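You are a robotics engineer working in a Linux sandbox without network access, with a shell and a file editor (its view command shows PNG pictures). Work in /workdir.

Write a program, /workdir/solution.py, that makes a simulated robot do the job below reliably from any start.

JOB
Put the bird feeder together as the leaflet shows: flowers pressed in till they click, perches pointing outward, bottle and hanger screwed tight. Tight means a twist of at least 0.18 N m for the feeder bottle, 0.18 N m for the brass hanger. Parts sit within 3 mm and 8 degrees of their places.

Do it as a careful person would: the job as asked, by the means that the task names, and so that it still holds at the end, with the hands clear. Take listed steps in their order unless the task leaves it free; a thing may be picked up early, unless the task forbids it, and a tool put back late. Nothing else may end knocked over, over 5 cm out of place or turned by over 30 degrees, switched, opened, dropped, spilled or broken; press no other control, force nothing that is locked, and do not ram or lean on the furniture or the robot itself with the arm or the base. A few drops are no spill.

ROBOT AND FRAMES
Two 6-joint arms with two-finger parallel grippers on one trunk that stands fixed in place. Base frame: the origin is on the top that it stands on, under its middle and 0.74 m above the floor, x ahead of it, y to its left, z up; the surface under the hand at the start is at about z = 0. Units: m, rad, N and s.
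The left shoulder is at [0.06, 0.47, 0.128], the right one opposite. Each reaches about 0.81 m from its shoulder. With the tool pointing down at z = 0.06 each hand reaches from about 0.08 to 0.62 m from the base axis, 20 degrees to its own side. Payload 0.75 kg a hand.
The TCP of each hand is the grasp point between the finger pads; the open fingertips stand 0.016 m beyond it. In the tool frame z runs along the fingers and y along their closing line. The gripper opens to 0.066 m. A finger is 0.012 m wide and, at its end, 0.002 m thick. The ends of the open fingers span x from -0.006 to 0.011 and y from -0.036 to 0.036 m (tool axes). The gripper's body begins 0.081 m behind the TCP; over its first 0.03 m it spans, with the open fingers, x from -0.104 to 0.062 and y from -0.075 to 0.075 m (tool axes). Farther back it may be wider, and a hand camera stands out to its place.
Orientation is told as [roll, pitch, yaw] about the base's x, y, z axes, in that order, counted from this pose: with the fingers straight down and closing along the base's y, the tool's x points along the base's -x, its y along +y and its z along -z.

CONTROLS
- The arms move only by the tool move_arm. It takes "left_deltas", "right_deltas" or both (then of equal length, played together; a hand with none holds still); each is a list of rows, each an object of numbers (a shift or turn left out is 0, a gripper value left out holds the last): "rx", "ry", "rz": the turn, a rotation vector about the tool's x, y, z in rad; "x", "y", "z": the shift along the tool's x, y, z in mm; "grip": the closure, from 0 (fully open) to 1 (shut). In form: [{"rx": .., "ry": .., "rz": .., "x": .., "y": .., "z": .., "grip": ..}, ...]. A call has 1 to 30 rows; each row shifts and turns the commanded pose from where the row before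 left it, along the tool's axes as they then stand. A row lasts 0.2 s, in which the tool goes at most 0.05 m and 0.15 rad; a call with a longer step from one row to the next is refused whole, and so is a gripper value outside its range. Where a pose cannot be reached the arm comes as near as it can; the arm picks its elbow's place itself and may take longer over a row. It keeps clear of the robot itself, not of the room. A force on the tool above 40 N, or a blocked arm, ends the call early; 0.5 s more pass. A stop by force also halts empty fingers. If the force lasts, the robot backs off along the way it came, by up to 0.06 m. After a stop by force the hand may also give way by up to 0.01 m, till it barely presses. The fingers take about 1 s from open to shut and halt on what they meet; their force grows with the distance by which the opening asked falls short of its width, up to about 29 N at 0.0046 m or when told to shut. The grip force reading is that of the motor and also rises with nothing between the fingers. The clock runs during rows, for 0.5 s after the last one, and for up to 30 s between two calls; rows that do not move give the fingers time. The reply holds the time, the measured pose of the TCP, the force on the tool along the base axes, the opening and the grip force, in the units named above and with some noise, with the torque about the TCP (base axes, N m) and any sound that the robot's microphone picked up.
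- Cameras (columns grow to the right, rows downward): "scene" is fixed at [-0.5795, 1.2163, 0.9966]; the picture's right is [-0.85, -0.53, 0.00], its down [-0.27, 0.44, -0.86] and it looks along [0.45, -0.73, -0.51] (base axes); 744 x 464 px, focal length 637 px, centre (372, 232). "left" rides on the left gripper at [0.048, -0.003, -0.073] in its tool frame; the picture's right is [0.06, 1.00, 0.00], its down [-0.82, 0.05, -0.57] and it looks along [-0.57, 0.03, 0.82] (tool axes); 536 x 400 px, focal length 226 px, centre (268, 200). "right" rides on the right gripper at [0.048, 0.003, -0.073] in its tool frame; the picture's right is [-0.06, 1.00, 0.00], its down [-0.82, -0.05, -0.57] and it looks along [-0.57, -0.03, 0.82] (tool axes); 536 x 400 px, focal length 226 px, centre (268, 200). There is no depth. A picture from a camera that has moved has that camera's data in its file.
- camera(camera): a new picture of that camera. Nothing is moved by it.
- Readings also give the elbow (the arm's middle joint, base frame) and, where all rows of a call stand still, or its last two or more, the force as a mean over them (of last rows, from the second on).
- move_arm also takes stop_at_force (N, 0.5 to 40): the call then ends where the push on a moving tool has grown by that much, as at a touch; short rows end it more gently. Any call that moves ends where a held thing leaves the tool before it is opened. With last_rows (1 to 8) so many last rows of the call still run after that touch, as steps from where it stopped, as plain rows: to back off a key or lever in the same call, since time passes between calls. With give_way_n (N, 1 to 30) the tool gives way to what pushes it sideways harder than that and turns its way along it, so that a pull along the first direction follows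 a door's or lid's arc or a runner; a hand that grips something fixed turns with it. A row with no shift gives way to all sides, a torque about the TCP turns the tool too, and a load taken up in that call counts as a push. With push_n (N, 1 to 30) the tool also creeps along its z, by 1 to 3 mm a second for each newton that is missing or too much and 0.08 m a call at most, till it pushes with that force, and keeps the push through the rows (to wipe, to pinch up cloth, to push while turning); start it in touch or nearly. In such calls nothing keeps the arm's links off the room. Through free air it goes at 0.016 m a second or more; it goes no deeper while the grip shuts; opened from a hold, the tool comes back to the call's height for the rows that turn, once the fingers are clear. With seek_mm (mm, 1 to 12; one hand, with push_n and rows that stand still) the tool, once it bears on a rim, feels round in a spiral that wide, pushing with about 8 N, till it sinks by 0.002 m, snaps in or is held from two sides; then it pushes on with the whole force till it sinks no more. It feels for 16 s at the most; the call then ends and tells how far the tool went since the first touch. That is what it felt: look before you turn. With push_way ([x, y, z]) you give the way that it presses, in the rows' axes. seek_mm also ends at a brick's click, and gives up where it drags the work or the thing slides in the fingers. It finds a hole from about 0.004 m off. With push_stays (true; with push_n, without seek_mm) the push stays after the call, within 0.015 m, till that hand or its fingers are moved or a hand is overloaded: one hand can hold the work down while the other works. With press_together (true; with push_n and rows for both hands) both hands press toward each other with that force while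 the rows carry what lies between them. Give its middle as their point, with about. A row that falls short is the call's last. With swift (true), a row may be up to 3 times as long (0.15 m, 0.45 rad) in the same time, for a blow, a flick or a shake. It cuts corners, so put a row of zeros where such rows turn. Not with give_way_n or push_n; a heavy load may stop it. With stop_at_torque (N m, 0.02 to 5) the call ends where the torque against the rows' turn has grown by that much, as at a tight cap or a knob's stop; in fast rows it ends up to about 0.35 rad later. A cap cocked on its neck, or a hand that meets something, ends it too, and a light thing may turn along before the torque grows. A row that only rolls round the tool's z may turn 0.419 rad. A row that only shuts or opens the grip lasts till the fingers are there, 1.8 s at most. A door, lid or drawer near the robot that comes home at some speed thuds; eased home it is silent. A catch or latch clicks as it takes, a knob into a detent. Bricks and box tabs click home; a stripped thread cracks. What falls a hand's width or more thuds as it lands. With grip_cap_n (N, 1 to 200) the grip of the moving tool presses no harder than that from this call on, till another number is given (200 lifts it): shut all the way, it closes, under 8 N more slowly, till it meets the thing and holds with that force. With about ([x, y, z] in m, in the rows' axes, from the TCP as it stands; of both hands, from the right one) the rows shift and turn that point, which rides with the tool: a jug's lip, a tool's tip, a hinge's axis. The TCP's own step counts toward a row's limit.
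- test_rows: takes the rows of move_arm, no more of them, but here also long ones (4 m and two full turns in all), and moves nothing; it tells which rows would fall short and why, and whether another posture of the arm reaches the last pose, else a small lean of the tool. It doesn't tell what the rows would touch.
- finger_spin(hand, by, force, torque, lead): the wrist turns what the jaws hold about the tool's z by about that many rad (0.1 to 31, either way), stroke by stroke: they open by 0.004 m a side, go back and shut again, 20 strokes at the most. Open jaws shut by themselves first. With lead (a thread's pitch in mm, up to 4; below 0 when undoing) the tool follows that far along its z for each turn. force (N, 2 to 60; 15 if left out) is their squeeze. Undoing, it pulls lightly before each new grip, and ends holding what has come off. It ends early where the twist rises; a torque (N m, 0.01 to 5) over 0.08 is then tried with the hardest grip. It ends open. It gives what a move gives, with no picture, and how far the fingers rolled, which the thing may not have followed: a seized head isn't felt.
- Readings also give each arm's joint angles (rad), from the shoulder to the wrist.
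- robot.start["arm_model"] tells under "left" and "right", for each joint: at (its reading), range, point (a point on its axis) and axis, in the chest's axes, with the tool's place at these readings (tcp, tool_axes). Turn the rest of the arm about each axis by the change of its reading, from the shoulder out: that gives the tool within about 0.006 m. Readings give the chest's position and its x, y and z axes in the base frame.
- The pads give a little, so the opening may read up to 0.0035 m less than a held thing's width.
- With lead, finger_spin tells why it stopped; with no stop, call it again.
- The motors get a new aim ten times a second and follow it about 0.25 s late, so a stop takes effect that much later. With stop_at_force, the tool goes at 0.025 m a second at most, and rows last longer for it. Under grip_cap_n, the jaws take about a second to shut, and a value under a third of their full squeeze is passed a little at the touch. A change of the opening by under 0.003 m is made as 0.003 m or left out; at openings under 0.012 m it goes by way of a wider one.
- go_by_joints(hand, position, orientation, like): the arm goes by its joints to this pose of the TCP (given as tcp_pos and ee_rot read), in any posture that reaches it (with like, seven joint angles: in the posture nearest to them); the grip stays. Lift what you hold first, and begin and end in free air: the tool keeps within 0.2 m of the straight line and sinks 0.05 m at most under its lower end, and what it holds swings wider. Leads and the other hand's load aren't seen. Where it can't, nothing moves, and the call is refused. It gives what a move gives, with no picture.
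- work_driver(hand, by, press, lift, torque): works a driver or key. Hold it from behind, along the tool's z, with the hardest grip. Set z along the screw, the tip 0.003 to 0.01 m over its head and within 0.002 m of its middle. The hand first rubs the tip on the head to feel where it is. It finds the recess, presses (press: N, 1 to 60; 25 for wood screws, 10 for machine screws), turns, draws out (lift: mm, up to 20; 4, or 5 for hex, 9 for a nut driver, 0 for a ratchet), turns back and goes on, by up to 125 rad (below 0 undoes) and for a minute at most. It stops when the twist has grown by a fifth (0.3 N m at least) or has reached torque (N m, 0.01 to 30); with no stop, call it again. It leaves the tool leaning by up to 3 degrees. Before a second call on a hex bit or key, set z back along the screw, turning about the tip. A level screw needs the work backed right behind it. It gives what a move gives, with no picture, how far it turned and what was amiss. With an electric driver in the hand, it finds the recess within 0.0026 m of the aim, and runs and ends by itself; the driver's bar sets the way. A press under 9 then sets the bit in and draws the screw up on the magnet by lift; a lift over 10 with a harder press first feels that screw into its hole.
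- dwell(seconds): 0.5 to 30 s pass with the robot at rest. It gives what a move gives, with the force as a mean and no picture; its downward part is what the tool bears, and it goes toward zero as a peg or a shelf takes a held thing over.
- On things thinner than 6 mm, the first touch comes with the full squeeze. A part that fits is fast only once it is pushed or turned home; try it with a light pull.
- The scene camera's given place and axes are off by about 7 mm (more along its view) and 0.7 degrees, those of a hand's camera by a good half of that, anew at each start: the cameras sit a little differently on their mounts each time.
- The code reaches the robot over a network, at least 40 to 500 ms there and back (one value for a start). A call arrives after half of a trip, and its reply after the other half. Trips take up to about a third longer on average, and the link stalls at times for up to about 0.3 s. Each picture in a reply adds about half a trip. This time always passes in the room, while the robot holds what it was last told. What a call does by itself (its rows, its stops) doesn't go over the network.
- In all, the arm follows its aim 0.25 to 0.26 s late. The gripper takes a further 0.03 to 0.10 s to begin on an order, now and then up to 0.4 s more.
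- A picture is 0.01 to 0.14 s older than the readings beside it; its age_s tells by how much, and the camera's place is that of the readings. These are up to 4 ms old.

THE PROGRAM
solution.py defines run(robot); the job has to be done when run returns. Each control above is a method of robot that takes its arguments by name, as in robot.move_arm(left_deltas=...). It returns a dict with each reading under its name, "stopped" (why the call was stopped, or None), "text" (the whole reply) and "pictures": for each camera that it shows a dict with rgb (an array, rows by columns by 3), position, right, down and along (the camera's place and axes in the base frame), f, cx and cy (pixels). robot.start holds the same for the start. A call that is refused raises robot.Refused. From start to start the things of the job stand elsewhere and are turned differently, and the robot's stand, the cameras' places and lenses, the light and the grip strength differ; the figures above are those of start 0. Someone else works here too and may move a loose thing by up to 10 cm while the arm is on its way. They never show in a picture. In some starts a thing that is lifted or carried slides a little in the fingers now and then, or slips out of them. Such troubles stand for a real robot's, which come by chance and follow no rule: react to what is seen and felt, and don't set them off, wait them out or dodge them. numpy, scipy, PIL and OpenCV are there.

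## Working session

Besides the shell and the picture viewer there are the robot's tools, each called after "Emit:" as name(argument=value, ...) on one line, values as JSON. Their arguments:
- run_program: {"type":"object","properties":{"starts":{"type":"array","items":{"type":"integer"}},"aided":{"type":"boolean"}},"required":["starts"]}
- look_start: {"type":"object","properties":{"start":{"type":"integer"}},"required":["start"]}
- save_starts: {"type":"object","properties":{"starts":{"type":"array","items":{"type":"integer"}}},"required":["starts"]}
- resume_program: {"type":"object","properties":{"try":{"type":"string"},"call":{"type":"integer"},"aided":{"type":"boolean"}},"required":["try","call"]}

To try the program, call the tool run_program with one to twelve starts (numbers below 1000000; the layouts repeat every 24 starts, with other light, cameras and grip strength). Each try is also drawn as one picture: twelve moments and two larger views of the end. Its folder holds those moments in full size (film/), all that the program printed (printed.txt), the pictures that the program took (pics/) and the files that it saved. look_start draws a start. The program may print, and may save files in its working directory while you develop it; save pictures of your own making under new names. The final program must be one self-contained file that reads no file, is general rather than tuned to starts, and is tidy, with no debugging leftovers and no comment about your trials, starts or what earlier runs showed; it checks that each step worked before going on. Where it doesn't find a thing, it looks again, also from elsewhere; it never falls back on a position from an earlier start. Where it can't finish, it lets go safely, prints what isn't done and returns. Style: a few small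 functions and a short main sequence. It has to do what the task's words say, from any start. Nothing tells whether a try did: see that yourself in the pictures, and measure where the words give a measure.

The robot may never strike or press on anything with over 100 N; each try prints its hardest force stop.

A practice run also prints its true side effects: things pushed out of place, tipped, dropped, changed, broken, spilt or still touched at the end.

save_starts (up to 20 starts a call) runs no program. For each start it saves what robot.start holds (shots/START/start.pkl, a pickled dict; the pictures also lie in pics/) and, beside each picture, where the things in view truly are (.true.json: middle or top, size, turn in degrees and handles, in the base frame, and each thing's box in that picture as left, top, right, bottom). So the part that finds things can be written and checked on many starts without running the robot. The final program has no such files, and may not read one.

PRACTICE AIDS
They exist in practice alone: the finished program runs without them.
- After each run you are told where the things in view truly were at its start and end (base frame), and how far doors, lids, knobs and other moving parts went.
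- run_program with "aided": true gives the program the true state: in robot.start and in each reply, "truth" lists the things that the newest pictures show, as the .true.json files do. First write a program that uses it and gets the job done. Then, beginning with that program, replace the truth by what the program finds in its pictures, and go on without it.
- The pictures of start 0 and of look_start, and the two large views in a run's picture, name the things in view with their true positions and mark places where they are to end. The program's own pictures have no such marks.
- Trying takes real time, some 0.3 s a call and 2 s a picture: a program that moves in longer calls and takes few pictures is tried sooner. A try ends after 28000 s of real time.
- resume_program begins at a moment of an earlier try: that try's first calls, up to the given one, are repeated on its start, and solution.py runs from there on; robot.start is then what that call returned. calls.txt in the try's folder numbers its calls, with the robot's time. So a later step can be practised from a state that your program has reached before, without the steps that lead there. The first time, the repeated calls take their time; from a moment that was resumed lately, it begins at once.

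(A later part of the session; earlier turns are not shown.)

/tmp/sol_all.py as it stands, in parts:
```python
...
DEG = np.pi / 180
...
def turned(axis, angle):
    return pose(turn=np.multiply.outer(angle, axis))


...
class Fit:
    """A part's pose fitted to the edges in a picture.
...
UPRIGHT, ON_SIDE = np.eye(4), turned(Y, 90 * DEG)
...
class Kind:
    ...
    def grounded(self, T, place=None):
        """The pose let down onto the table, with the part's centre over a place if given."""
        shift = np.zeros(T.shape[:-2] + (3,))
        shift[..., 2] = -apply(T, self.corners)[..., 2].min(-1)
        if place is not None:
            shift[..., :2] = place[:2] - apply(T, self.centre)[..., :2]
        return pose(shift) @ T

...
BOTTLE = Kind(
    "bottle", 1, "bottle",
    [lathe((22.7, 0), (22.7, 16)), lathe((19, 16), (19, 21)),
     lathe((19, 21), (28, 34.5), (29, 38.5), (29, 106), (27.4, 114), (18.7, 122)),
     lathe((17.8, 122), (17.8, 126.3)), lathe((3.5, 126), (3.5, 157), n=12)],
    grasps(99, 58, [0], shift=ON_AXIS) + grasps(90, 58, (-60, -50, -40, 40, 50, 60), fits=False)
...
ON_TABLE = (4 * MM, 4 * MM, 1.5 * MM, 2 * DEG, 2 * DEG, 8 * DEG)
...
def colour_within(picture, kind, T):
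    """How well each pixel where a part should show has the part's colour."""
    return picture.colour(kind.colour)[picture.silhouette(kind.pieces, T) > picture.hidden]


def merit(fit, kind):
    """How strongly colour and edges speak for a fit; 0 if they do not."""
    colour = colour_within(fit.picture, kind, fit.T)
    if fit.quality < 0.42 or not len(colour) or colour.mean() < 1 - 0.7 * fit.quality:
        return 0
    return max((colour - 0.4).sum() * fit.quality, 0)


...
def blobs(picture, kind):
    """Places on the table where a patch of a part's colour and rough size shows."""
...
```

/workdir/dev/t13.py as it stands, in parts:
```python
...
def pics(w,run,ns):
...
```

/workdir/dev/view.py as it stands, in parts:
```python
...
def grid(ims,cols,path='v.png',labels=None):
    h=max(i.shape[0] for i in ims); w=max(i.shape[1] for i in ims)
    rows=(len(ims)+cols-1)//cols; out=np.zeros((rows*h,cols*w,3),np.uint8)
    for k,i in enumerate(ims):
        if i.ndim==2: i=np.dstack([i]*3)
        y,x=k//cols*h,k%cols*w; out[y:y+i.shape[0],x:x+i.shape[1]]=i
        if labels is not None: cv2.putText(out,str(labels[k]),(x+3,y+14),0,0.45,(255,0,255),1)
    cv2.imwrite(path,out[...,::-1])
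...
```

```bash
cd /workdir && cat src/i_fit.py src/j_job.py; cat dev/wrap.py dev/pr.py mk.sh
```

```text
# ---------------------------------------------------------------- putting parts on the dish

NEAR_BY = pose(MM * np.array([(0, 0, 0), (0, 0, 0), (1.2, 0, 0), (-0.6, 1, 0), (-0.6, -1, 0)]))
PITCH = {BOTTLE: 3 * MM, HANGER: 1.25 * MM}
STARTED = {BOTTLE: 7 * MM, HANGER: 4 * MM}      # how far from its seat it is after its first turn
CLUTCH = {BOTTLE: 20, HANGER: 200}              # a squeeze that slips before the thread strips
STROKE = 2.8            # the wrist rolls between plus and minus this angle
TIGHT = 0.32            # the twist to reach: 0.18 N m, the wrist's own friction and a margin
SEATED = (1.5 * MM, 1.5 * MM, 4 * MM, 2 * DEG, 2 * DEG, 4 * DEG)


def lower(world, arm, seat, inside=np.inf):
    """Let the held part sink toward its seat; gives the height over it at which it is held up.

    It is stirred where that is more than `inside`.
    """
    for radius in (0, 4 * MM, 6 * MM):
        if radius:
            arm.stir(radius)
        height = arm.sink((arm.tool @ arm.held.T - world.dish.T @ seat)[2, 3])
        say('lower', (inv(world.dish.T @ seat) @ arm.tool @ arm.held.T)[:3, 3] * 1000, arm.reply[arm.name + '_ft_force'], radius)
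        if height < inside or not arm.aim_known:
            break
    return height


def height_over(world, arm, seat):
    """How far a picture shows the held part to be above its seat."""
    if dish := world.see_dish(see_held(arm)):
        world.dish.T = dish.T
    off = inv(world.dish.T @ seat) @ arm.held.part.T
    say('over', off[:3, 3] * 1000, rotvec(off) / DEG)
    if not arm.held.seen:
        raise Setback(f"the {arm.held.part.kind.name} has turned in the fingers")
    return off[2, 3]


def press_in(world, arm, seat):
    """Press the held flower into its port till it clicks."""
    arm.heard = ""
    for near in NEAR_BY:
        line_up(world, arm, seat @ near, 0.014)
        if lower(world, arm, seat, 6 * MM) < 7.5 * MM or "snap" in arm.heard:
            for force in (16, 24, 30):
                if "snap" not in arm.heard:
                    arm.bear(force)
                    say('bear', force, (inv(world.dish.T @ seat) @ arm.tool @ arm.held.T)[:3, 3] * 1000, arm.reply[arm.name + '_ft_force'])
            arm.bear(0)
            if "snap" in arm.heard:
                return
        arm.glide(raised(arm.tool, 0.012))
    raise Setback("the flower does not click in")


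def set_in(world, arm, seat, rim, enough, aside=0.0):
    """Set the held part into or over its mate, whose rim it meets at a height above its seat."""
    for near in NEAR_BY:
        line_up(world, arm, seat @ near, rim + 0.005, aside)
        if lower(world, arm, seat, enough) < rim - 0.005:
            arm.bear(0)
            if height_over(world, arm, seat) < enough:
                return
        arm.glide(raised(world.dish.T @ seat, rim + 0.008) @ inv(arm.held.T), 0.006)
    raise Setback(f"the {arm.held.part.kind.name} does not go down to its seat")


def start_thread(world, arm, seat, aside=0.0):
    """Set the held part on its thread and give it a first turn about its own axis."""
    kind = arm.held.part.kind
    seat = raised(seat, -STARTED[kind])
    seat = seat @ turned(Z, arm.inverse(world.dish.T @ seat @ inv(arm.held.T))[0][5] + STROKE)
    for near in NEAR_BY:
        line_up(world, arm, seat @ near, 0.015, aside)
        if tilt(arm.tool) < 172 * DEG:
            break
        lower(world, arm, seat)
        arm.bear(8)
        part, start, before = arm.tool @ arm.held.T, arm.aim, arm.tool[2, 3]
        st(arm, 'borne')
        turns = turned(Z, -np.linspace(0, STROKE - arm.aim[5], 41)[1:])
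        aims = start + arm.inverse(part @ turns @ inv(arm.held.T))[0] - arm.q
        arm.play(aims)
        st(arm, 'first turn')
        sunk, twist = before - arm.tool[2, 3], arm.twist
        if twist < 0.2 and (height_over(world, arm, seat) < 0.008 or sunk > 0.6 * PITCH[kind]):
            arm.bear(0)
            return
        arm.play([*aims[::-1], start])
        arm.glide(raised(arm.tool, 0.012), 0.003)
    raise Setback(f"the thread of the {kind.name} does not take")


def over_axis(world, arm, height):
    """The upright tool pose at a height on the feeder's axis, with the wrist rolled as it is."""
    q = arm.inverse(world.dish.T @ pose(height * Z) @ DOWN)[0]
    return arm.forward(np.r_[q[:5], np.clip(arm.q[5], -STROKE, STROKE)])


def regrip(world, arm, kind, height):
    """Centre the open hand on the feeder's axis, roll the wrist back and grip."""
    watch_dish(world, arm.picture())
    goal = over_axis(world, arm, height)
    if arm.miss(goal) > 0.012:
        arm.settle(raised(goal, (arm.tool - goal)[2, 3]), tries=3)
    arm.glide(goal, 0.008)
    arm.settle(goal, tries=3)
    say('regrip miss', (inv(goal) @ arm.tool)[:3, 3] * 1000)
    arm.roll(-STROKE)
    arm.grip(0, CLUTCH[kind])
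    st(arm, 'regripped')
    if not arm.aim_known or abs(arm.opening - kind.grasps[0].width) > 0.005:
        raise Setback(f"the {kind.name} was not gripped as meant")


def stroke(arm):
    """Turn the gripped part forward while bearing down on it; False once it resists."""
    arm.bear(10)
    for angle in np.linspace(arm.aim[5], STROKE - 0.3, 6)[1:]:
        arm.roll(angle)
        st(arm, 'stroke')
        if arm.twist > 0.17:
            return False
    return True


def tighten(arm):
    """Turn on by small steps, pressing the dish to the table; True once the twist is reached."""
    for step in range(6):
        if arm.twist > TIGHT:
            break
        if step == 2:
            arm.bear(14)
        arm.roll(min(arm.aim[5] + (TIGHT + 0.08 - arm.twist) * (0.07 + 0.03 * step), 2.9))
        st(arm, 'tighten')
    return arm.twist > TIGHT


def screw_tight(world, kind, seat):
    """Screw the last part down to its seat, stroke by stroke, and tighten it."""
    def height():
        return (world.fitted[-1][1] @ grasp.T)[2, 3]

    grasp = kind.grasps[0]
    arm = min(world.arms, key=lambda arm: norm(world.dish.place - arm.base[:3, 3])
              + 0.05 * arm.miss(over_axis(world, arm, height())))
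    arm.grip(grasp.opening)
    travel(world, arm, over_axis(world, arm, height() + 0.04))
    try:
        for _ in range(12):
            regrip(world, arm, kind, height())
            free = stroke(arm)
            left = (world.fitted[-1][1] - seat)[2, 3] - 0.85 * PITCH[kind]
            world.fitted[-1] = kind, raised(seat, max(left, 0) * free)
            tight = not free and tighten(arm)
            arm.bear(0)
            if tight:
                return
            arm.grip(grasp.opening)
    finally:
        release(arm, grasp.opening)
    raise Trouble(f"the {kind.name} does not get tight")


def in_place(world, picture, kind, seat):
    """Whether a picture shows a fitted part on its seat; None if it does not tell."""
    dish = world.see_dish(picture)
    if not dish:
        return None
    world.dish.T, T = dish.T, dish.T @ seat
    picture = picture.without([part.body for part in world.feeder()
                               if kind is PERCH and part.kind in (BOTTLE, MOAT)])
    fit = Fit(picture, kind, T, SEATED, 8, T)
    colour = colour_within(picture, kind, T)
    say('in place', kind.name, (inv(T) @ fit.T)[:3, 3] * 1000, rotvec(inv(T) @ fit.T) / DEG, round(fit.quality, 2), round(fit.support), 'colour', len(colour) and colour.mean().round(2), 'dish', round(dish.quality, 2))
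    if fit.quality > 0.35 and fit.support > 15:
        return bool(norm(np.maximum((fit.T - T)[:3, 3], (-1, -1, 0))) < 4 * MM)
    return False if len(colour) > 50 and colour.mean() < 0.25 else None


def review(world, picture, fitted):
    """Count some fitted parts as loose again if pictures from several sides speak against them."""
    for entry in fitted:
        kind, seat = entry
        verdicts = [in_place(world, picture, kind, seat)]
        for nth in range(3):
            if not any(verdicts):
                view = look_at(world, apply(world.dish.T @ seat, kind.centre), 0.2, nth)
                verdicts.append(in_place(world, view, kind, seat))
        if not any(verdicts) and verdicts.count(False) >= 2:
            world.fitted = [other for other in world.fitted if other is not entry]
            world.loose.append(Part(kind, world.dish.T @ seat))
            raise Setback(f"a {kind.name} did not stay in its place")


def check_perches(world):
    """The perches only rest in their sockets, so they are looked at again after other work."""
    review(world, find_dish(world), [entry for entry in world.fitted if entry[0] is PERCH])


# ---------------------------------------------------------------- the job

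SEATS = {       # in the leaflet's order; threaded parts as they sit after their first turn
    FLOWER: raised(PORTS, 26.5 * MM),
    PERCH: SOCKETS @ pose((0.6 * MM, 0, 10.7 * MM)),
    SEAL: pose([25 * MM * Z]),
    BOTTLE: pose([(32.5 * MM + STARTED[BOTTLE]) * Z]),
    MOAT: pose([158.8 * MM * Z]),
    HANGER: pose((180 * MM + STARTED[HANGER]) * Z, np.outer(around(12), Z)),
}
FASTEN = {
    FLOWER: press_in,
    PERCH: functools.partial(set_in, rim=0.014, enough=0.0065),
    SEAL: functools.partial(set_in, rim=0.019, enough=0.01),
    BOTTLE: start_thread,
    MOAT: functools.partial(set_in, rim=0.031, enough=0.008, aside=0.042),
    HANGER: functools.partial(start_thread, aside=0.03),
}


def move(world, part, goals):
    """Move a part on the table toward one of some poses."""
    arm, T, _ = take(world, part, goals, False)
    put_down(world, arm, T)


def put_aside(world, part):
    if part := inspect(world, part):
        move(world, part, put_downs(world, part, [part.T]))


def position_dish(world):
    """Bring the dish to where both arms can work on it, clearing that place first."""
    for _ in range(10):
        world.site, in_the_way = choose_site(world)
        say('site', world.site * 1000, [p.kind.name for p in in_the_way])
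        if in_the_way:
            put_aside(world, in_the_way[0])
            continue
        world.update([find_dish(world)])
        if norm((world.dish.place - world.site)[:2]) < 0.01:
            return
        move(world, world.dish, pose(world.site) @ turned(Z, around(12)))
    raise Setback("the dish could not be brought within reach")


def fetch(world, kind):
    """Take a part of a kind in a grip that serves to fit it; gives the arm and the seat."""
    taken = [T[:3, 3] for fitted, T in world.fitted if fitted is kind]
    seats = np.array([T for T in SEATS[kind] if all(norm(T[:3, 3] - place) > 0.01 for place in taken)])
    for moves in range(6):
        part = find(world, kind)
        arm, T, goal = take(world, part, world.dish.T @ seats, True, moves)
        if goal is not None:
            return arm, inv(world.dish.T) @ T
        put_down(world, arm, T)
    raise Setback(f"the {kind.name} could not be got into the right grip")


def mount(world, kind):
    """Add one part of a kind to the feeder."""
    place = world.dish.place
    astray = norm((place - world.site)[:2]) > 0.025 or reaches(world, place).min() > 0.502
    if astray and world.lacks(BOTTLE):
        position_dish(world)
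    arm, seat = fetch(world, kind)
    FASTEN[kind](world, arm, seat)
    part = arm.held.part
    if kind is HANGER:
        seat = seat @ turned(Z, np.arctan2(*(inv(world.dish.T @ seat) @ part.T)[1::-1, 0]))
    release(arm)
    world.loose.remove(part)
    world.fitted.append((kind, seat))
    review(world, arm.picture(), world.fitted[-1:])


def free_hands(world):
    """Put what is held back where it was taken from."""
    for arm in world.arms:
        if arm.held:
            put_down(world, arm, arm.held.origin)


def recover(world):
    """Free the hands, and find the dish and any part that has got lost."""
    free_hands(world)
    picture = find_dish(world)
    world.loose = [part for part in world.loose if part.support]
    world.update([picture])
    if len(world.loose) < sum(map(world.lacks, LOOSE)):
        world.update(sweep(world))


def persist(world, step, *args):
    """Do a step, with some more tries after setbacks."""
    world.mishaps = []
    for world.setbacks in range(10):
        try:
            if world.setbacks and step is not survey:
                recover(world)
            return step(world, *args)
        except Setback as setback:
            print("Setback:", setback)
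            say('SETBACK', setback)
            world.mishaps += [arm.tool for arm in world.arms if arm.miss(arm.home) > 0.05]
    raise Trouble("there were too many setbacks")


def assemble(world):
    """Add the parts in the leaflet's order, going back for any that has come off."""
    for _ in range(20):
        kind = next(filter(world.lacks, SEATS), None)
        if not kind:
            return
        checkpoint(kind.name + str(kind.count - world.lacks(kind)), world)
        persist(world, mount, kind)
        if kind in PITCH:
            world.slack = kind
            persist(world, screw_tight, kind, raised(world.fitted[-1][1], -STARTED[kind]))
            world.slack = None
        if kind in (PERCH, BOTTLE, HANGER) and not world.lacks(kind):
            persist(world, check_perches)
    raise Trouble("parts keep coming off")


def withdraw(world):
    """Let go safely and take both hands clear."""
    for _ in range(3):
        try:
            free_hands(world)
            for arm in sorted(world.arms, key=lambda arm: arm.miss(arm.home), reverse=True):
                go(world, arm, arm.home)
            return
        except (Trouble, world.robot.Refused) as trouble:
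            print("While withdrawing:", trouble)


def run(robot):
    world = World(robot)
    try:
        for arm in world.arms:
            arm.jump(arm.inverse(arm.home)[0])
        persist(world, survey)
        persist(world, position_dish)
        assemble(world)
        print("The feeder is put together.")
    except (Trouble, robot.Refused) as trouble:
        undone = [f"{world.lacks(kind)} x {kind.name} not fitted" for kind in SEATS if world.lacks(kind)]
        undone += [f"{world.slack.name} not tight"] if world.slack else []
        print(f"Stopped, as {trouble}: {', '.join(undone) or 'the last check is not done'}.")
        say('TROUBLE', trouble)
    withdraw(world)


# ================= development wrapper =================
import pickle as _pk, time as _time, traceback as _tb
np.set_printoptions(precision=2, suppress=True, linewidth=250)
_OUT = open('out.txt', 'w'); _LOG = []
def say(*a): print('#%d' % (len(_LOG) + _BASE[0]), *a, file=_OUT, flush=True)
class _Rec:
    def __init__(s, r): s._r = r; s.start = r.start; s.Refused = r.Refused; s.t = r.start['t']
    def __getattr__(s, n):
        f = getattr(s._r, n)
        def g(**k):
            try: d = f(**k)
            except s.Refused as e:
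                _LOG.append((n, k, 'refused: %s' % e)); say('REFUSED', n, e); raise
            _LOG.append((n, k, d)); s.t = d.get('t', s.t)
            for l in d.get('text', '').split('\n'):
                if n != 'camera' and not l.startswith(('t:', 'left_', 'right_', 'chest', 'left joints', 'right joints', 'stops so far', 'stopped')): say('   TEXT', n, l)
            if d.get('stopped'): say('STOP', n, d['stopped'])
            return d
        return g
def _dump(robot):
    def pack(d):
        if not isinstance(d, dict) or not d.get('pictures'): return d
        return {**d, 'pictures': {k: {**p, 'rgb': cv2.imencode('.png', np.ascontiguousarray(p['rgb']))[1]} for k, p in d['pictures'].items()}}
    _pk.dump((pack(robot.start), [(n, k, pack(d)) for n, k, d in _LOG]), open('rec.pkl', 'wb')); _pk.dump((_BASE[0], _FITS), open('fits.pkl', 'wb'))
class _Pick(_pk.Pickler):
    def persistent_id(s, o):
        if isinstance(o, _Rec): return ('robot',)
        if isinstance(o, Kind): return ('g', o.name.upper())
        if isinstance(o, type) and globals().get(o.__name__) is o: return ('g', o.__name__)
def checkpoint(name, *state):
    _Pick(open('ck_%s.pkl' % name, 'wb')).dump((len(_LOG) + _BASE[0], state)); say('CHECKPOINT', name, len(_LOG) + _BASE[0])
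_BASE = [0]
def restore(robot, path):
    u = _pk.Unpickler(open('/workdir/runs/' + path, 'rb')); u.persistent_load = lambda p: robot if p[0] == 'robot' else globals()[p[1]]
    _BASE[0], state = u.load(); return state
_FITS = []
_pi, _fi = Picture.__init__, Fit.__init__
def _pinit(s, *a): _pi(s, *a); s.number = len(_LOG) + _BASE[0]
def _finit(s, picture, kind, *a, **k):
    _fi(s, picture, kind, *a, **k)
    if s.quality > .3: _FITS.append((picture.number, kind.name, np.float32(picture.view @ s.T), s.quality, s.support))
Picture.__init__, Fit.__init__ = _pinit, _finit
_run = globals().get('run')
def run(robot):
    r = _Rec(robot); t0 = _time.process_time()
    try: globals().get('probe', _run)(r)
    except Exception: say(_tb.format_exc()); print(_tb.format_exc()[-600:])
    finally:
        _dump(robot); print('calls', len(_LOG), 'pics', sum(c[0] == 'camera' for c in _LOG), 't', r.t, 'cpu', round(_time.process_time() - t0), 'MB', __import__('resource').getrusage(0).ru_maxrss // 1000)
def side_view(w, arm, point, dist=0.10, lean=58):
    from scipy.spatial import cKDTree
    o = w.arms[arm is w.arms[0]]; e, wr, t = (o.base @ T for T in chain(o.q))
    tree = cKDTree(np.vstack([apply(t, hand_points(66)), np.linspace(e[:3,3], wr[:3,3], 20)])); d = point - arm.base[:3, 3]; c = []; rel = w.relief(10)
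    for off in np.arange(-1.2, 1.21, .15):
        for dd in (dist, dist + .03, dist + .06):
            T = pose(point, (np.arctan2(d[1], d[0]) + off) * Z) @ turned(Y, -lean * DEG) @ DOWN @ pose(-dd * Z); far = T @ pose(-.1 * Z)
            gap = min(tree.query(apply(U, hand_points(66)))[0].min() for U in (T, far))
            if min(arm.inverse(T)[1], arm.inverse(far)[1]) > .05 and gap > .03 and rel.arm_clearance(arm, arm.inverse(T)[0], hand_points(66)) > .01: c.append((dd - min(gap, .06) * .5, T, far))
    _, T, far = min(c, key=lambda x: x[0]); arm.grip(WIDEST); go(w, arm, far); arm.glide(T); return arm.picture()
def st(arm, tag):
    say(tag, arm.tool[:3, 3] * 1000, 'q5', round(arm.reading[5], 3), 'F', arm.reply[arm.name + '_ft_force'], 'twist', round(arm.twist, 3), 'open', arm.opening, arm.reply[arm.name + '_grasp_force'], 'brace', arm.reply[arm.other.name + '_ft_force'])
RESUME = open('/workdir/dev/resume.txt').read().strip()
def probe(robot):
    if robot.start['t'] < 1: return _run(robot)
    world, = restore(robot, RESUME)
    for arm in world.arms: arm.robot = robot
    try:
        assemble(world)
        print("The feeder is put together.")
    except (Trouble, robot.Refused) as trouble:
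        say('TROUBLE', trouble)
    withdraw(world)
#!/bin/bash
# mk.sh [probe...]: solution.py = sources + development wrapper
cd /workdir; cat src/*.py dev/wrap.py "$@" > solution.py; python -m py_compile solution.py
```

```bash
cd /workdir && nproc && free -g && grep -v "held\| dish \[\|stroke\|regrip" runs/026_start55/out.txt | tail -40; ls runs/026_start55 | head -40; cat dev/show.py; cat dev/tr.py
```

```text
2
               total        used        free      shared  buff/cache   available
Mem:               3           0           3           0           0           3
Swap:              0           0           0
#354 lower [-0.83 -0.33  9.66] [0.1, 1.4, 16.1] 0
#356 lower [-1.18  0.27  0.28] [1.6, 3.9, 6.7] 0.004
#358 over [-0.55  2.37  0.96] [0.22 0.03 1.88]
#361 in place perch [-0.48  1.98 -1.  ] [-0.77  0.14  2.19] 0.68 78 colour 0.59 dish 0.67
#361 CHECKPOINT perch2 361
#366 plan perch [ 375.11 -451.71    6.98] 27 right tilts 27 1 0 [268.91 -96.33  10.95]
#377 pick perch right miss [ 0.96  1.53 -0.96] q 0.79 open 0.0149 32.7
#377 close 0 0
#382 lined [0.28 0.24 0.86]
#388 lower [-0.54  1.49 11.53] [1.5, 2.9, 13.5] 0
#392 lower [1.21 2.42 0.55] [-3.3, -4.1, 5.6] 0.004
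#394 over [-0.43 -0.01  1.02] [-0.11 -0.89 -5.07]
#397 in place perch [-0.19 -0.12 -0.51] [-0.28  0.3  -4.39] 0.67 74 colour 0.66 dish 0.62
#397 CHECKPOINT perch3 397
#403 plan perch [ 156.58 -346.22    7.11] 26 right tilts 49 49 None [  80.4  -275.      1.49]
#412 pick perch right miss [-0.98 -1.33 -0.53] q 0.81 open 0.0149 32.9
#412 close 0 0
#417 put [-1.22  1.79 -1.26] [3.1, -1.7, -0.3]
#424 plan perch [  96.93 -274.6     7.68] 26 right tilts 26 0 0 [184.9   39.13  10.89]
#432 pick perch right miss [-0.68  1.01 -0.82] q 0.7 open 0.0149 33.2
#432 close 0 0
#439 lined [-0.02 -0.49 -1.27]
#448 lower [ 1.18 -0.21 -0.78] [0.4, 6.1, 6.2] 0
#450 over [ 0.2   0.28 -0.83] [ 0.15  0.23 -0.65]
#453 in place perch [-0.59  0.32 -0.22] [ 0.14  0.91 -0.35] 0.62 71 colour 0.66 dish 0.7
#457 in place perch [-0.11  0.22 -1.13] [-0.11  0.34 -0.36] 0.67 71 colour 0.62 dish 0.68
#457 in place perch [-0.12  0.57 -0.74] [-0.54  0.41  0.96] 0.69 65 colour 0.64 dish 0.68
#457 in place perch [-0.08 -0.25  0.91] [ 0.09 -0.06  0.48] 0.25 9 colour 0.67 dish 0.68
#459 in place perch [-0.44 -0.1  -0.84] [-0.04 -0.29 -4.19] 0.73 77 colour 0.76 dish 0.63
#459 in place perch [-0.12  0.39 -1.17] [-0.22  0.57  0.34] 0.54 44 colour 0.44 dish 0.68
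#459 CHECKPOINT seal0 459
#463 plan seal [514.86 348.04   6.46] 0 left tilts 0 1 0 [230.24 -27.89  24.66]
#469 pick seal left miss [-1.64 -0.41  0.11] q 0.77 open 0.0462 8.2
#469 close 0 0
#474 lined [-0.45 -0.1  -0.84]
#485 lower [-0.63  0.51  0.54] [1.0, -4.4, 5.3] 0
#487 over [-0.95 -0.53  0.54] [-0.07  0.04 -0.07]
#490 in place seal [-0.75 -0.25  0.07] [-0.3  -0.63  0.52] 0.51 112 colour 0.66 dish 0.54
#490 CHECKPOINT bottle0 490
#612 TROUBLE no bottle is to be found
calls.txt
ck_bottle0.pkl
ck_flower0.pkl
ck_flower1.pkl
ck_flower2.pkl
ck_flower3.pkl
ck_perch0.pkl
ck_perch1.pkl
ck_perch2.pkl
ck_perch3.pkl
ck_seal0.pkl
film
film.png
fits.pkl
out.txt
pics
printed.txt
rec.pkl
solution.py
# show.py run calls... [r=radius] [c=x,y] [s=scale] [n=cols] [f=0]
from lib import *; from sol import *
a=[int(x) for x in sys.argv[2:] if '=' not in x]; o=dict(x.split('=') for x in sys.argv[2:] if '=' in x)
r=int(o.get('r',0)); c=eval(o.get('c','(268,185)')); s=float(o.get('s',1 if not r else 250/r)); ims=[]
run=os.path.basename(glob.glob(f'/workdir/runs/{sys.argv[1]}*')[0])
st,L=pickle.load(open(f'/workdir/runs/{run}/rec.pkl','rb')); fp=f'/workdir/runs/{run}/fits.pkl'; base,F=pickle.load(open(fp,'rb')) if os.path.exists(fp) else (0,[])
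cams=[i+1+base for i,x in enumerate(L) if x[0]=='camera']; a=[max(k for k in cams if k<=n) for n in a]
for n in a:
    _,k,d=L[n-1-base]; D=unpack(d)['pictures'][k['camera']]; im=D['rgb']
    p=Picture.__new__(Picture); p.f=D['f']; p.middle=np.array([D['cx'],D['cy']])-.5; p.view=p.eye=np.eye(4); p.size=im.shape[:2]
    im=crop(im,c,r,s,.75) if r else cv2.resize(im,None,fx=s,fy=s); off=np.array(c)-r if r else 0; done=[]
    for _,name,T,q,su in sorted([f for f in F if f[0]==n and o.get('f')!='0'],key=lambda f:-f[3]*f[4]):
        kind=getattr(S,name.upper()); ce=apply(T,kind.centre)
        if any(k2 is kind and norm(ce-c2)<kind.radius for k2,c2 in done): continue
        done.append((kind,ce))
        for col,P,N in p.expected_edges(kind,T.astype(float)):
            for u in (p.project(P,T)[0]-off)*s:
                if abs(u).max()<1e4: cv2.circle(im,(int(round(u[0])),int(round(u[1]))),1 if s>1.5 else 0,(0,255,255),-1)
    ims.append(im)
grid(ims,min(int(o.get('n',3)),len(ims)),'/workdir/v.png',a)
# tr.py run from to [names]
from lib import *
run=os.path.basename(glob.glob(f'/workdir/runs/{sys.argv[1]}*')[0]); a,b=int(sys.argv[2]),int(sys.argv[3]); names=sys.argv[4:]
st,L=pickle.load(open(f'/workdir/runs/{run}/rec.pkl','rb')); base=pickle.load(open(f'/workdir/runs/{run}/fits.pkl','rb'))[0]
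for n in range(a,b+1):
    name,k,d=L[n-1-base]
    if isinstance(d,str): print(n,d); continue
    if name=='camera':
        print(n,'camera',k['camera'],[(t['name'].split()[-1],np.round(np.array(t['centre'])*1000,1).tolist(),{x:t[x] for x in t if x not in('name','centre','size','box','handles','top')}) for t in d.get('truth',[]) if any(x in t['name'] for x in names)]); continue
    h='left' if 'left_deltas' in k or k.get('hand')=='left' else 'right'; o='left' if h=='right' else 'right'
    print(n,name[:4],h,len(k.get(h+'_deltas',[])),{x:v for x,v in k.items() if x in('push_n','grip_cap_n','stop_at_torque','seek_mm')},np.array(d[h+'_tcp_pos'])*1000,'q5',d[h+'_joint angles'][6],'F',d[h+'_ft_force'],'T',d[h+'_torque'],'op',d[h+'_opening'],'|',np.array(d[o+'_tcp_pos'])*1000,d[o+'_ft_force'],d[o+'_torque'][2])
```

View /workdir/runs/026_start55/film.png

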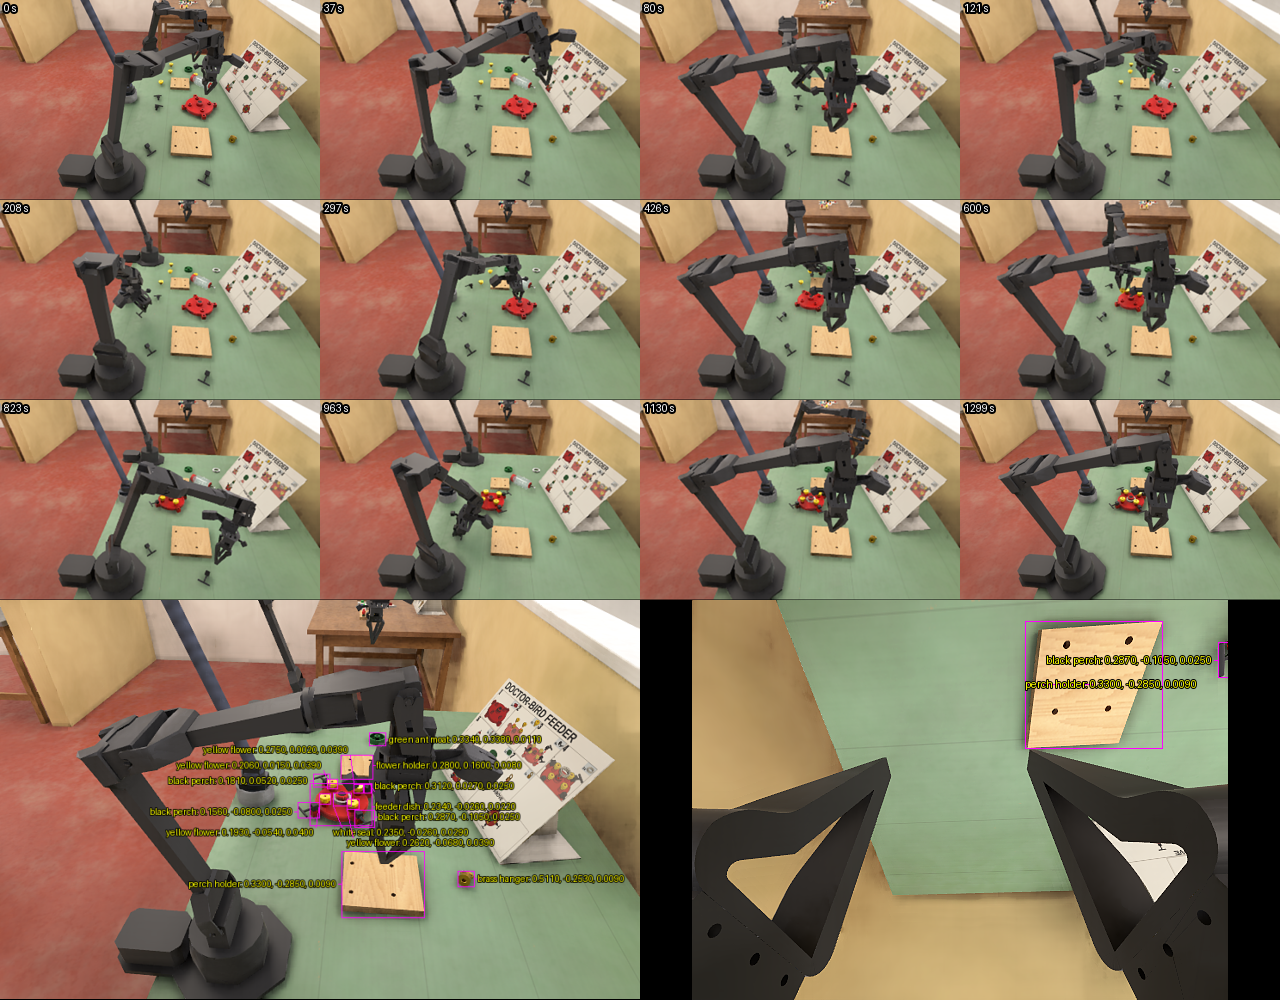

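```bash
cd /workdir/dev && python tr.py 026_start55 490 530 bottle | grep camera | cut -c1-250; cat lib.py | head -60; cat sol.py; cat t1.py t7.py t13.py t16.py t17.py
```

```text
490 camera left [('bottle', [414.0, 152.0, 29.0], {'yaw': 142.0, 'tilt': 90, 'foot_top_z': [0.0, 0.058]})]
494 camera left [('bottle', [414.0, 152.0, 29.0], {'yaw': 142.0, 'tilt': 90, 'foot_top_z': [0.0, 0.058]})]
496 camera left [('bottle', [414.0, 152.0, 29.0], {'yaw': 142.0, 'tilt': 90, 'foot_top_z': [0.0, 0.058]})]
498 camera left [('bottle', [414.0, 152.0, 29.0], {'yaw': 142.0, 'tilt': 90, 'foot_top_z': [0.0, 0.058]})]
500 camera left [('bottle', [414.0, 152.0, 29.0], {'yaw': 142.0, 'tilt': 90, 'foot_top_z': [0.0, 0.058]})]
502 camera left [('bottle', [414.0, 152.0, 29.0], {'yaw': 142.0, 'tilt': 90, 'foot_top_z': [0.0, 0.058]})]
504 camera left [('bottle', [414.0, 152.0, 29.0], {'yaw': 142.0, 'tilt': 90, 'foot_top_z': [0.0, 0.058]})]
506 camera left [('bottle', [414.0, 152.0, 29.0], {'yaw': 142.0, 'tilt': 90, 'foot_top_z': [0.0, 0.058]})]
508 camera left [('bottle', [414.0, 152.0, 29.0], {'yaw': 142.0, 'tilt': 90, 'foot_top_z': [0.0, 0.058]})]
510 camera left [('bottle', [414.0, 152.0, 29.0], {'yaw': 142.0, 'tilt': 90, 'foot_top_z': [0.0, 0.058]})]
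513 camera right [('bottle', [414.0, 152.0, 29.0], {'yaw': 142.0, 'tilt': 90, 'foot_top_z': [0.0, 0.058]})]
515 camera right [('bottle', [414.0, 152.0, 29.0], {'yaw': 142.0, 'tilt': 90, 'foot_top_z': [0.0, 0.058]})]
517 camera right [('bottle', [414.0, 152.0, 29.0], {'yaw': 142.0, 'tilt': 90, 'foot_top_z': [0.0, 0.058]})]
519 camera right [('bottle', [414.0, 152.0, 29.0], {'yaw': 142.0, 'tilt': 90, 'foot_top_z': [0.0, 0.058]})]
521 camera right [('bottle', [414.0, 152.0, 29.0], {'yaw': 142.0, 'tilt': 90, 'foot_top_z': [0.0, 0.058]})]
524 camera left [('bottle', [414.0, 152.0, 29.0], {'yaw': 142.0, 'tilt': 90, 'foot_top_z': [0.0, 0.058]})]
526 camera left [('bottle', [414.0, 152.0, 29.0], {'yaw': 142.0, 'tilt': 90, 'foot_top_z': [0.0, 0.058]})]
528 camera left [('bottle', [414.0, 152.0, 29.0], {'yaw': 142.0, 'tilt': 90, 'foot_top_z': [0.0, 0.058]})]
530 camera left [('bottle', [414.0, 152.0, 29.0], {'yaw': 142.0, 'tilt': 90, 'foot_top_z': [0.0, 0.058]})]
import glob,pickle,sys,os,cv2,numpy as np,types
cv2.setNumThreads(1)
np.set_printoptions(precision=3,suppress=True,linewidth=220)
sys.path.insert(0,'/workdir/dev')
from view import grid,crop
def source(): return ''.join(open(f).read() for f in sorted(glob.glob('/workdir/src/*.py')))
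S=types.ModuleType('sol'); sys.modules['sol']=S; open('/tmp/sol_all.py','w').write(source()); S.say=print; exec(compile(source(),'/tmp/sol_all.py','exec'),S.__dict__)
def draw(pic,items,s=2,gamma=0.8,hidden=True):
    im=cv2.resize((255*(pic.rgb/255.)**gamma).astype(np.uint8),None,fx=s,fy=s,interpolation=cv2.INTER_CUBIC)
    if hidden:
        cs=cv2.findContours(cv2.resize(pic.hidden,None,fx=s,fy=s,interpolation=cv2.INTER_NEAREST),cv2.RETR_LIST,cv2.CHAIN_APPROX_SIMPLE)[0]; cv2.drawContours(im,cs,-1,(255,0,255),1)
    for kind,T in items:
        for c,P,N in pic.expected_edges(kind,T):
            for u in (pic.project(P,T)[0]+.5)*s-.5:
                if abs(u).max()<1e4: cv2.circle(im,(int(round(u[0])),int(round(u[1]))),1 if s>1 else 0,(0,255,255) if c==kind.colour else (255,255,255),-1)
    return im
def unpack(d):
    if isinstance(d,dict) and d.get('pictures'):
        for p in d['pictures'].values():
            if p['rgb'].ndim<3: p['rgb']=cv2.imdecode(p['rgb'],1)
    return d
def load(run):
    st,L=pickle.load(open(f'/workdir/runs/{run}/rec.pkl','rb')); return unpack(st),[(n,k,unpack(d)) for n,k,d in L]
class End(BaseException): pass
class Replay:
    class Refused(Exception): pass
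    def __init__(s,run): s.start,s.L=load(run); s.i=0
    def __getattr__(s,n):
        def g(**k):
            if s.i>=len(s.L) or s.L[s.i][0]!=n: raise End(s.i)
            d=s.L[s.i][2]; s.i+=1
            if isinstance(d,str): raise s.Refused(d)
            return d
        return g
class Dry:
    """kinematic stand-in that returns the start pictures"""
    class Refused(Exception): pass
    def __init__(s,start):
        s.start=start; s.d=dict(start,stopped=None); s.T={h:S.pose(start[h+'_tcp_pos'],S.Rotation.from_euler('xyz',start[h+'_ee_rot']).as_rotvec())@S.DOWN for h in('left','right')}; s.n=0
    def out(s):
        for h,T in s.T.items(): s.d[h+'_tcp_pos']=T[:3,3].tolist(); s.d[h+'_ee_rot']=S.Rotation.from_matrix((T@S.DOWN)[:3,:3]).as_euler('xyz').tolist()
        return dict(s.d)
    def move_arm(s,**k):
        for h in s.T:
            for r in k.get(h+'_deltas',[]):
                t=np.array([r.get(a,0) for a in 'xyz'])/1000; v=[r.get('r'+a,0) for a in 'xyz']; assert np.linalg.norm(t)<=.05 and np.linalg.norm(v)<=.15,(t,v)
                s.T[h]=s.T[h]@S.pose(t,v); s.n+=1
        return s.out()
    def go_by_joints(s,hand,position,orientation,like): s.T[hand]=S.pose(position,S.Rotation.from_euler('xyz',orientation).as_rotvec())@S.DOWN; return s.out()
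    def camera(s,camera): return s.start
import json
def truth(s):
    th=[]
    for c in ['scene','left','right']:
        for t in json.load(open(f'/workdir/shots/{s%24}/pics/000_{c}.true.json'))['things']:
            if not any(t['name']==u['name'] and t['centre']==u['centre'] for u in th): th.append(t)
    return th
def pictures_of(run,n=None):
    r=Replay(run); w=S.World(r); P=[]
    for name,k,d in r.L:
from lib import *; from sol import *
import pickle
def ck(path, robot=None):
    u = pickle.Unpickler(open('/workdir/runs/'+path,'rb')); u.persistent_load=lambda p: robot if p[0]=='robot' else getattr(S,p[1]); return u.load()
if __name__=='__main__':
    st,L=load('014_start0'); ims=[]
    for name,n in (('held0',152),('held2',207),('held3',232),('held4',261),('held4',268),('held5',286),('held5',291),('held6',311),('held6',316),('held7',337)):
        _,(w,arm,seat)=ck(f'014_start0/ck_{name}.pkl')
        w.fitted=w.fitted[1:]
        for i in range(n-1,0,-1):
            if L[i-1][0]!='camera': arm.read(L[i-1][2]); break
        p=Picture(arm,L[n-1][2]['pictures'][arm.name]); held=arm.held; kind=held.part.kind
        fit=Fit(p,kind,p.tool@held.T,IN_FINGERS,18,p.tool@pose(PAD)); held.part.T=fit.T
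        f=Fit(p.without([q.body for q in w.loose]),DISH,w.dish.T,STANDING,24,riders=w.fitted)
        if f is None: print(n,None); continue
        m=inv(f.T@seat)@fit.T; d=inv(w.dish.T)@f.T
        print(n,round(f.quality,2),round(f.support),'dish',f.T[:3,3]*1000,rotvec(f.T)/DEG,'over',m[:3,3]*1000,rotvec(m)/DEG)
        ims.append(draw(p,[(DISH,f.T)]+[(k,f.T@T) for k,T in w.fitted],1,hidden=False))
    grid(ims[-6:],3,'/workdir/v.png')
from t1 import *
from scipy.spatial import cKDTree
def state(run,ckn,n):
    _,(w,*_)=ck(f'{run}/ck_{ckn}.pkl'); st,L=load(run); base=pickle.load(open(f'/workdir/runs/{run}/fits.pkl','rb'))[0]
    for i in range(n-base,0,-1):
        if L[i-1][0]!='camera' and not isinstance(L[i-1][2],str):
            for a in w.arms: a.read(L[i-1][2])
            break
    p=None
    if L[n-1-base][0]=='camera': a=w.arms[L[n-1-base][1]['camera']=='right']; p=Picture(a,L[n-1-base][2]['pictures'][a.name])
    return w,p
def wire(im,p,pieces,T,s,col=(0,255,255)):
    for piece in pieces:
        px,d=p.project(piece,T)
        if d.min()>.01: cv2.polylines(im,[cv2.convexHull(((px+.5)*s).astype(np.int32))],True,col,1)
if __name__=='__main__':
    ims=[]
    for run,c,n in (('016_start2','moat',191),('016_start2','bottle',173),('016_start6','bottle',149),('016_start6','bottle',145)):
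        w,p=state(run,c,n); o=p.arm.other; s=1.6
        im=cv2.resize((255*(p.rgb/255.)**.55).astype(np.uint8),None,fx=s,fy=s,interpolation=cv2.INTER_CUBIC)
        wire(im,p,WRIST+finger(1,o.opening)+finger(-1,o.opening),o.tool,s); ims.append(im)
    grid(ims,2,'/workdir/v.png')
    for run,ns in (('016_start2',(106,107,142,149,153)),('016_start6',(105,106,138))):
        for n in ns:
            w,p=state(run,'bottle',n); l,r=w.arms; T=r.tool; c=w.dish.T[:3,3]
            pts=apply(T,np.array([(-.002,0,.0164),(.065,0,-.061),(.078,0,-.08),(.063,0,-.072)]))
            print(run,n,'lean',180-tilt(T)/DEG,'r',norm((pts-c)[:,:2],axis=1)*1000,'z',pts[:,2]*1000,'gap',cKDTree(apply(T,hand_points(66))).query(apply(l.tool,hand_points(round(l.opening*1000))))[0].min()*1000)
from t7 import *
import time
def show(w,p,goals,fit):
    t=time.process_time()
    try:
        a,g,T,i=plan(w,p,goals,fit,REGRASP); tool=p.T@g.T
        print(' ',p.kind.name,(p.place*1000).round(),'t%.0f'%(tilt(p.T)/DEG),a.name,'tilt %.0f -> %.0f'%(180-tilt(tool)/DEG,180-tilt(T@g.T)/DEG),'y',tool[:3,1].round(2),'gcost',g.cost,i,(T[:3,3]*1000).round(),'t%.0f'%(tilt(T)/DEG),'cpu %.1f'%(time.process_time()-t),'take',effort(w,p,p.T[None]).min()); return T
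    except Blocked as e: print(' ',e,(p.place*1000).round(),'t%.0f'%(tilt(p.T)/DEG),effort(w,p,p.T[None]).min(),effort(w,p,goals).min())
def pics(w,run,ns):
    st,L=load(run); out=[]
    for n in ns:
        for i in range(n-1,0,-1):
            if L[i-1][0]!='camera' and not isinstance(L[i-1][2],str):
                for a in w.arms: a.read(L[i-1][2])
                break
        a=w.arms[L[n-1][1]['camera']=='right']; out.append(Picture(a,L[n-1][2]['pictures'][a.name]))
    return out
if __name__=='__main__':
    _,(w,)=ck('024_start52/ck_hanger0.pkl'); p=w.loose[0]
    for _ in range(3):
        T=show(w,p,w.dish.T@SEATS[HANGER],True)
        if T is None or T[2,3]>.1: break
        p.T=HANGER.settled(T[None])[0]
    _,(w,)=ck('024_start44/ck_flower3.pkl')
    print([(p.kind.name,(p.place*1000).round(),round(tilt(p.T)/DEG)) for p in w.update(pics(w,'024_start44',[199,201,203,205,207]))])
    p=[p for p in w.loose if p.kind is FLOWER][0]; print(p.T)
    show(w,p,w.dish.T@SEATS[FLOWER],True)
    for n in (26,30,47,205):
        pic,=pics(w,'024_start44',[n]); p=[p for p in w.loose if p.kind is FLOWER][0]; q=w.renew(pic,p); print(n,q and (q.place*1000,tilt(q.T)/DEG,q.support))
        if not q: w.loose.append(p)
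    print([t for t in load('024_start44')[1][204][2]['truth'] if 'flower' in t['name'] or 'seal' in t['name']])
from t14 import *
def quick(run):
    f='/tmp/sv_%s.pkl'%run
    if not os.path.exists(f):
        w,P=surveyed(run); pickle.dump(([(a.offset,a.mount) for a in w.arms],w.dish.T,w.leaflet,w.holders),open(f,'wb'))
    w,P=pictures_of(run,24); c,T,w.leaflet,w.holders=pickle.load(open(f,'rb')); w.dish=Part(DISH,T)
    for a,(o,m) in zip(w.arms,c): a.offset,a.mount=o,m
    for p in P: p.place()
    return w,P
if __name__=='__main__':
  for run,c in (('024_start44',(.348,-.298,.019)),('008_start9',(0.396, -0.087, 0.017))):
    w,P=quick(run); c=np.array(c)
    for ip,p in enumerate(P):
        u,d=p.project(c)
        if not(d>0 and 25<u[0]<510 and 25<u[1]<375 and p.shows(u[None])[0]): continue
        out=[]
        for floors,spread in (((0,.018),ON_TABLE),((0,.0055,.018),ON_TABLE),((0,.018),(4*MM,4*MM,4*MM,5*DEG,5*DEG,8*DEG))):
            f=recognise(p,PERCH,c,floors,spread)
            if not f: out.append('-'*40); continue
            v=0
            for q in P:
                col=colour_within(q,PERCH,f.T); v+=(col-.4).sum()/(len(col)+200)
            out.append('z%3.0f t%3.0f q%.2f m%4.0f v%5.2f'%(apply(f.T,PERCH.centre)[2]*1000,tilt(f.T)/DEG,f.quality,f.merit,v))
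        s=(c-p.eye[:3,3]); print(run,ip,'d%.2f slant%3.0f'%(d,np.arccos(-s[2]/norm(s))/DEG),' | '.join(out))
from t16 import *
import json,glob
for run in sys.argv[1:]:
    w,P=quick(run); t=time.process_time(); w.update(P); t=time.process_time()-t
    tr=[x for f in glob.glob('../shots/%d/pics/*.true.json'%(int(run.split('start')[1])%24)) for x in json.load(open(f))['things']]
    print(run,'cpu %.0f'%t,len(w.loose))
    for p in w.loose:
        c=[(norm(np.array(x['centre'])[:2]-p.place[:2]),x) for x in tr if p.kind.name in x['name'] and 'holder' not in x['name']]
        e,x=min(c,key=lambda c:c[0])
        print('   ',p.kind.name,(p.place*1000).round(),'t',round(tilt(p.T)/DEG),x['tilt'],'votes',round(p.votes,2),'err %.1f'%(e*1000),'z',x['centre'][2], '<<<<' if e>.005 or abs(tilt(p.T)/DEG-x['tilt'])>10 else '')cat: sol.py: No such file or directory
```

```bash
cd /workdir/dev && python show.py 026_start55 494 496 498 502 506 508 && cat > t20.py <<'E'
from t13 import *
_,(w,)=ck('026_start55/ck_bottle0.pkl')
print([(p.kind.name,(p.place*1000).round(),round(p.support)) for p in w.loose])
c=np.array([.414,.152,.029]); ims=[]
for n,p in zip((494,496,498,502,506,508),pics(w,'026_start55',(494,496,498,502,506,508))):
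    print(n,[(b*1000).round() for b in blobs(p,BOTTLE)],p.arm.balance)
    T=BOTTLE.grounded(turned(Z,142*DEG)@ON_SIDE,c)
    for T in (BOTTLE.grounded(turned(Z,a*DEG)@ON_SIDE,c) for a in (142,322,52,232)):
        f=Fit(p,BOTTLE,T,ON_TABLE,12); col=colour_within(p,BOTTLE,f.T)
        print('   q %.2f s %.0f col %.2f merit %.0f'%(f.quality,f.support,col.mean() if len(col) else -1,merit(f,BOTTLE)))
    ims.append(np.dstack([(255*p.colour('bottle')).astype(np.uint8)]*3))
grid(ims,3,'/workdir/v2.png')
E
python t20.py
```

```text
[('bottle', array([410., 151.,  29.]), 102), ('moat', array([331., 337.,  10.]), 146), ('hanger', array([ 507., -255.,    9.]), 49)]
494 [array([372., 159.,  15.]), array([222.,  14.,  15.])] [1.008 1.087 1.077]
   q 0.31 s 52 col 0.80 merit 0
   q 0.70 s 112 col 0.94 merit 2566
   q 0.02 s 3 col 0.45 merit 0
   q 0.02 s 4 col 0.41 merit 0
496 [array([396., 160.,  15.]), array([238., -21.,  15.]), array([ 341., -332.,   15.])] [1.008 1.087 1.077]
   q 0.21 s 23 col 0.79 merit 0
   q 0.60 s 67 col 0.93 merit 1051
   q 0.01 s 1 col 0.45 merit 0
   q 0.01 s 1 col 0.42 merit 0
498 [array([381., 163.,  15.])] [1.008 1.087 1.077]
   q 0.34 s 58 col 0.86 merit 0
   q 0.73 s 125 col 0.95 merit 3153
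   q 0.01 s 2 col 0.43 merit 0
   q 0.00 s 1 col 0.46 merit 0
502 [array([ 13., -16.,  15.]), array([182., -26.,  15.]), array([333., 162.,  15.])] [1.008 1.087 1.077]
   q 0.27 s 24 col 0.81 merit 0
   q 0.69 s 47 col 0.92 merit 482
   q 0.03 s 2 col 0.46 merit 0
   q 0.03 s 2 col 0.51 merit 0
506 [array([277., -19.,  15.]), array([380., 168.,  15.]), array([371., 633.,  15.])] [1.008 1.087 1.077]
   q 0.27 s 20 col 0.91 merit 0
   q 0.60 s 47 col 0.92 merit 811
   q 0.01 s 1 col 0.39 merit 0
   q 0.01 s 1 col 0.42 merit 0
508 [array([403., 156.,  15.]), array([456., 623.,  15.])] [1.008 1.087 1.077]
   q 0.29 s 32 col 0.84 merit 0
   q 0.67 s 71 col 0.94 merit 1750
   q 0.01 s 1 col 0.44 merit 0
   q 0.01 s 1 col 0.47 merit 0
```

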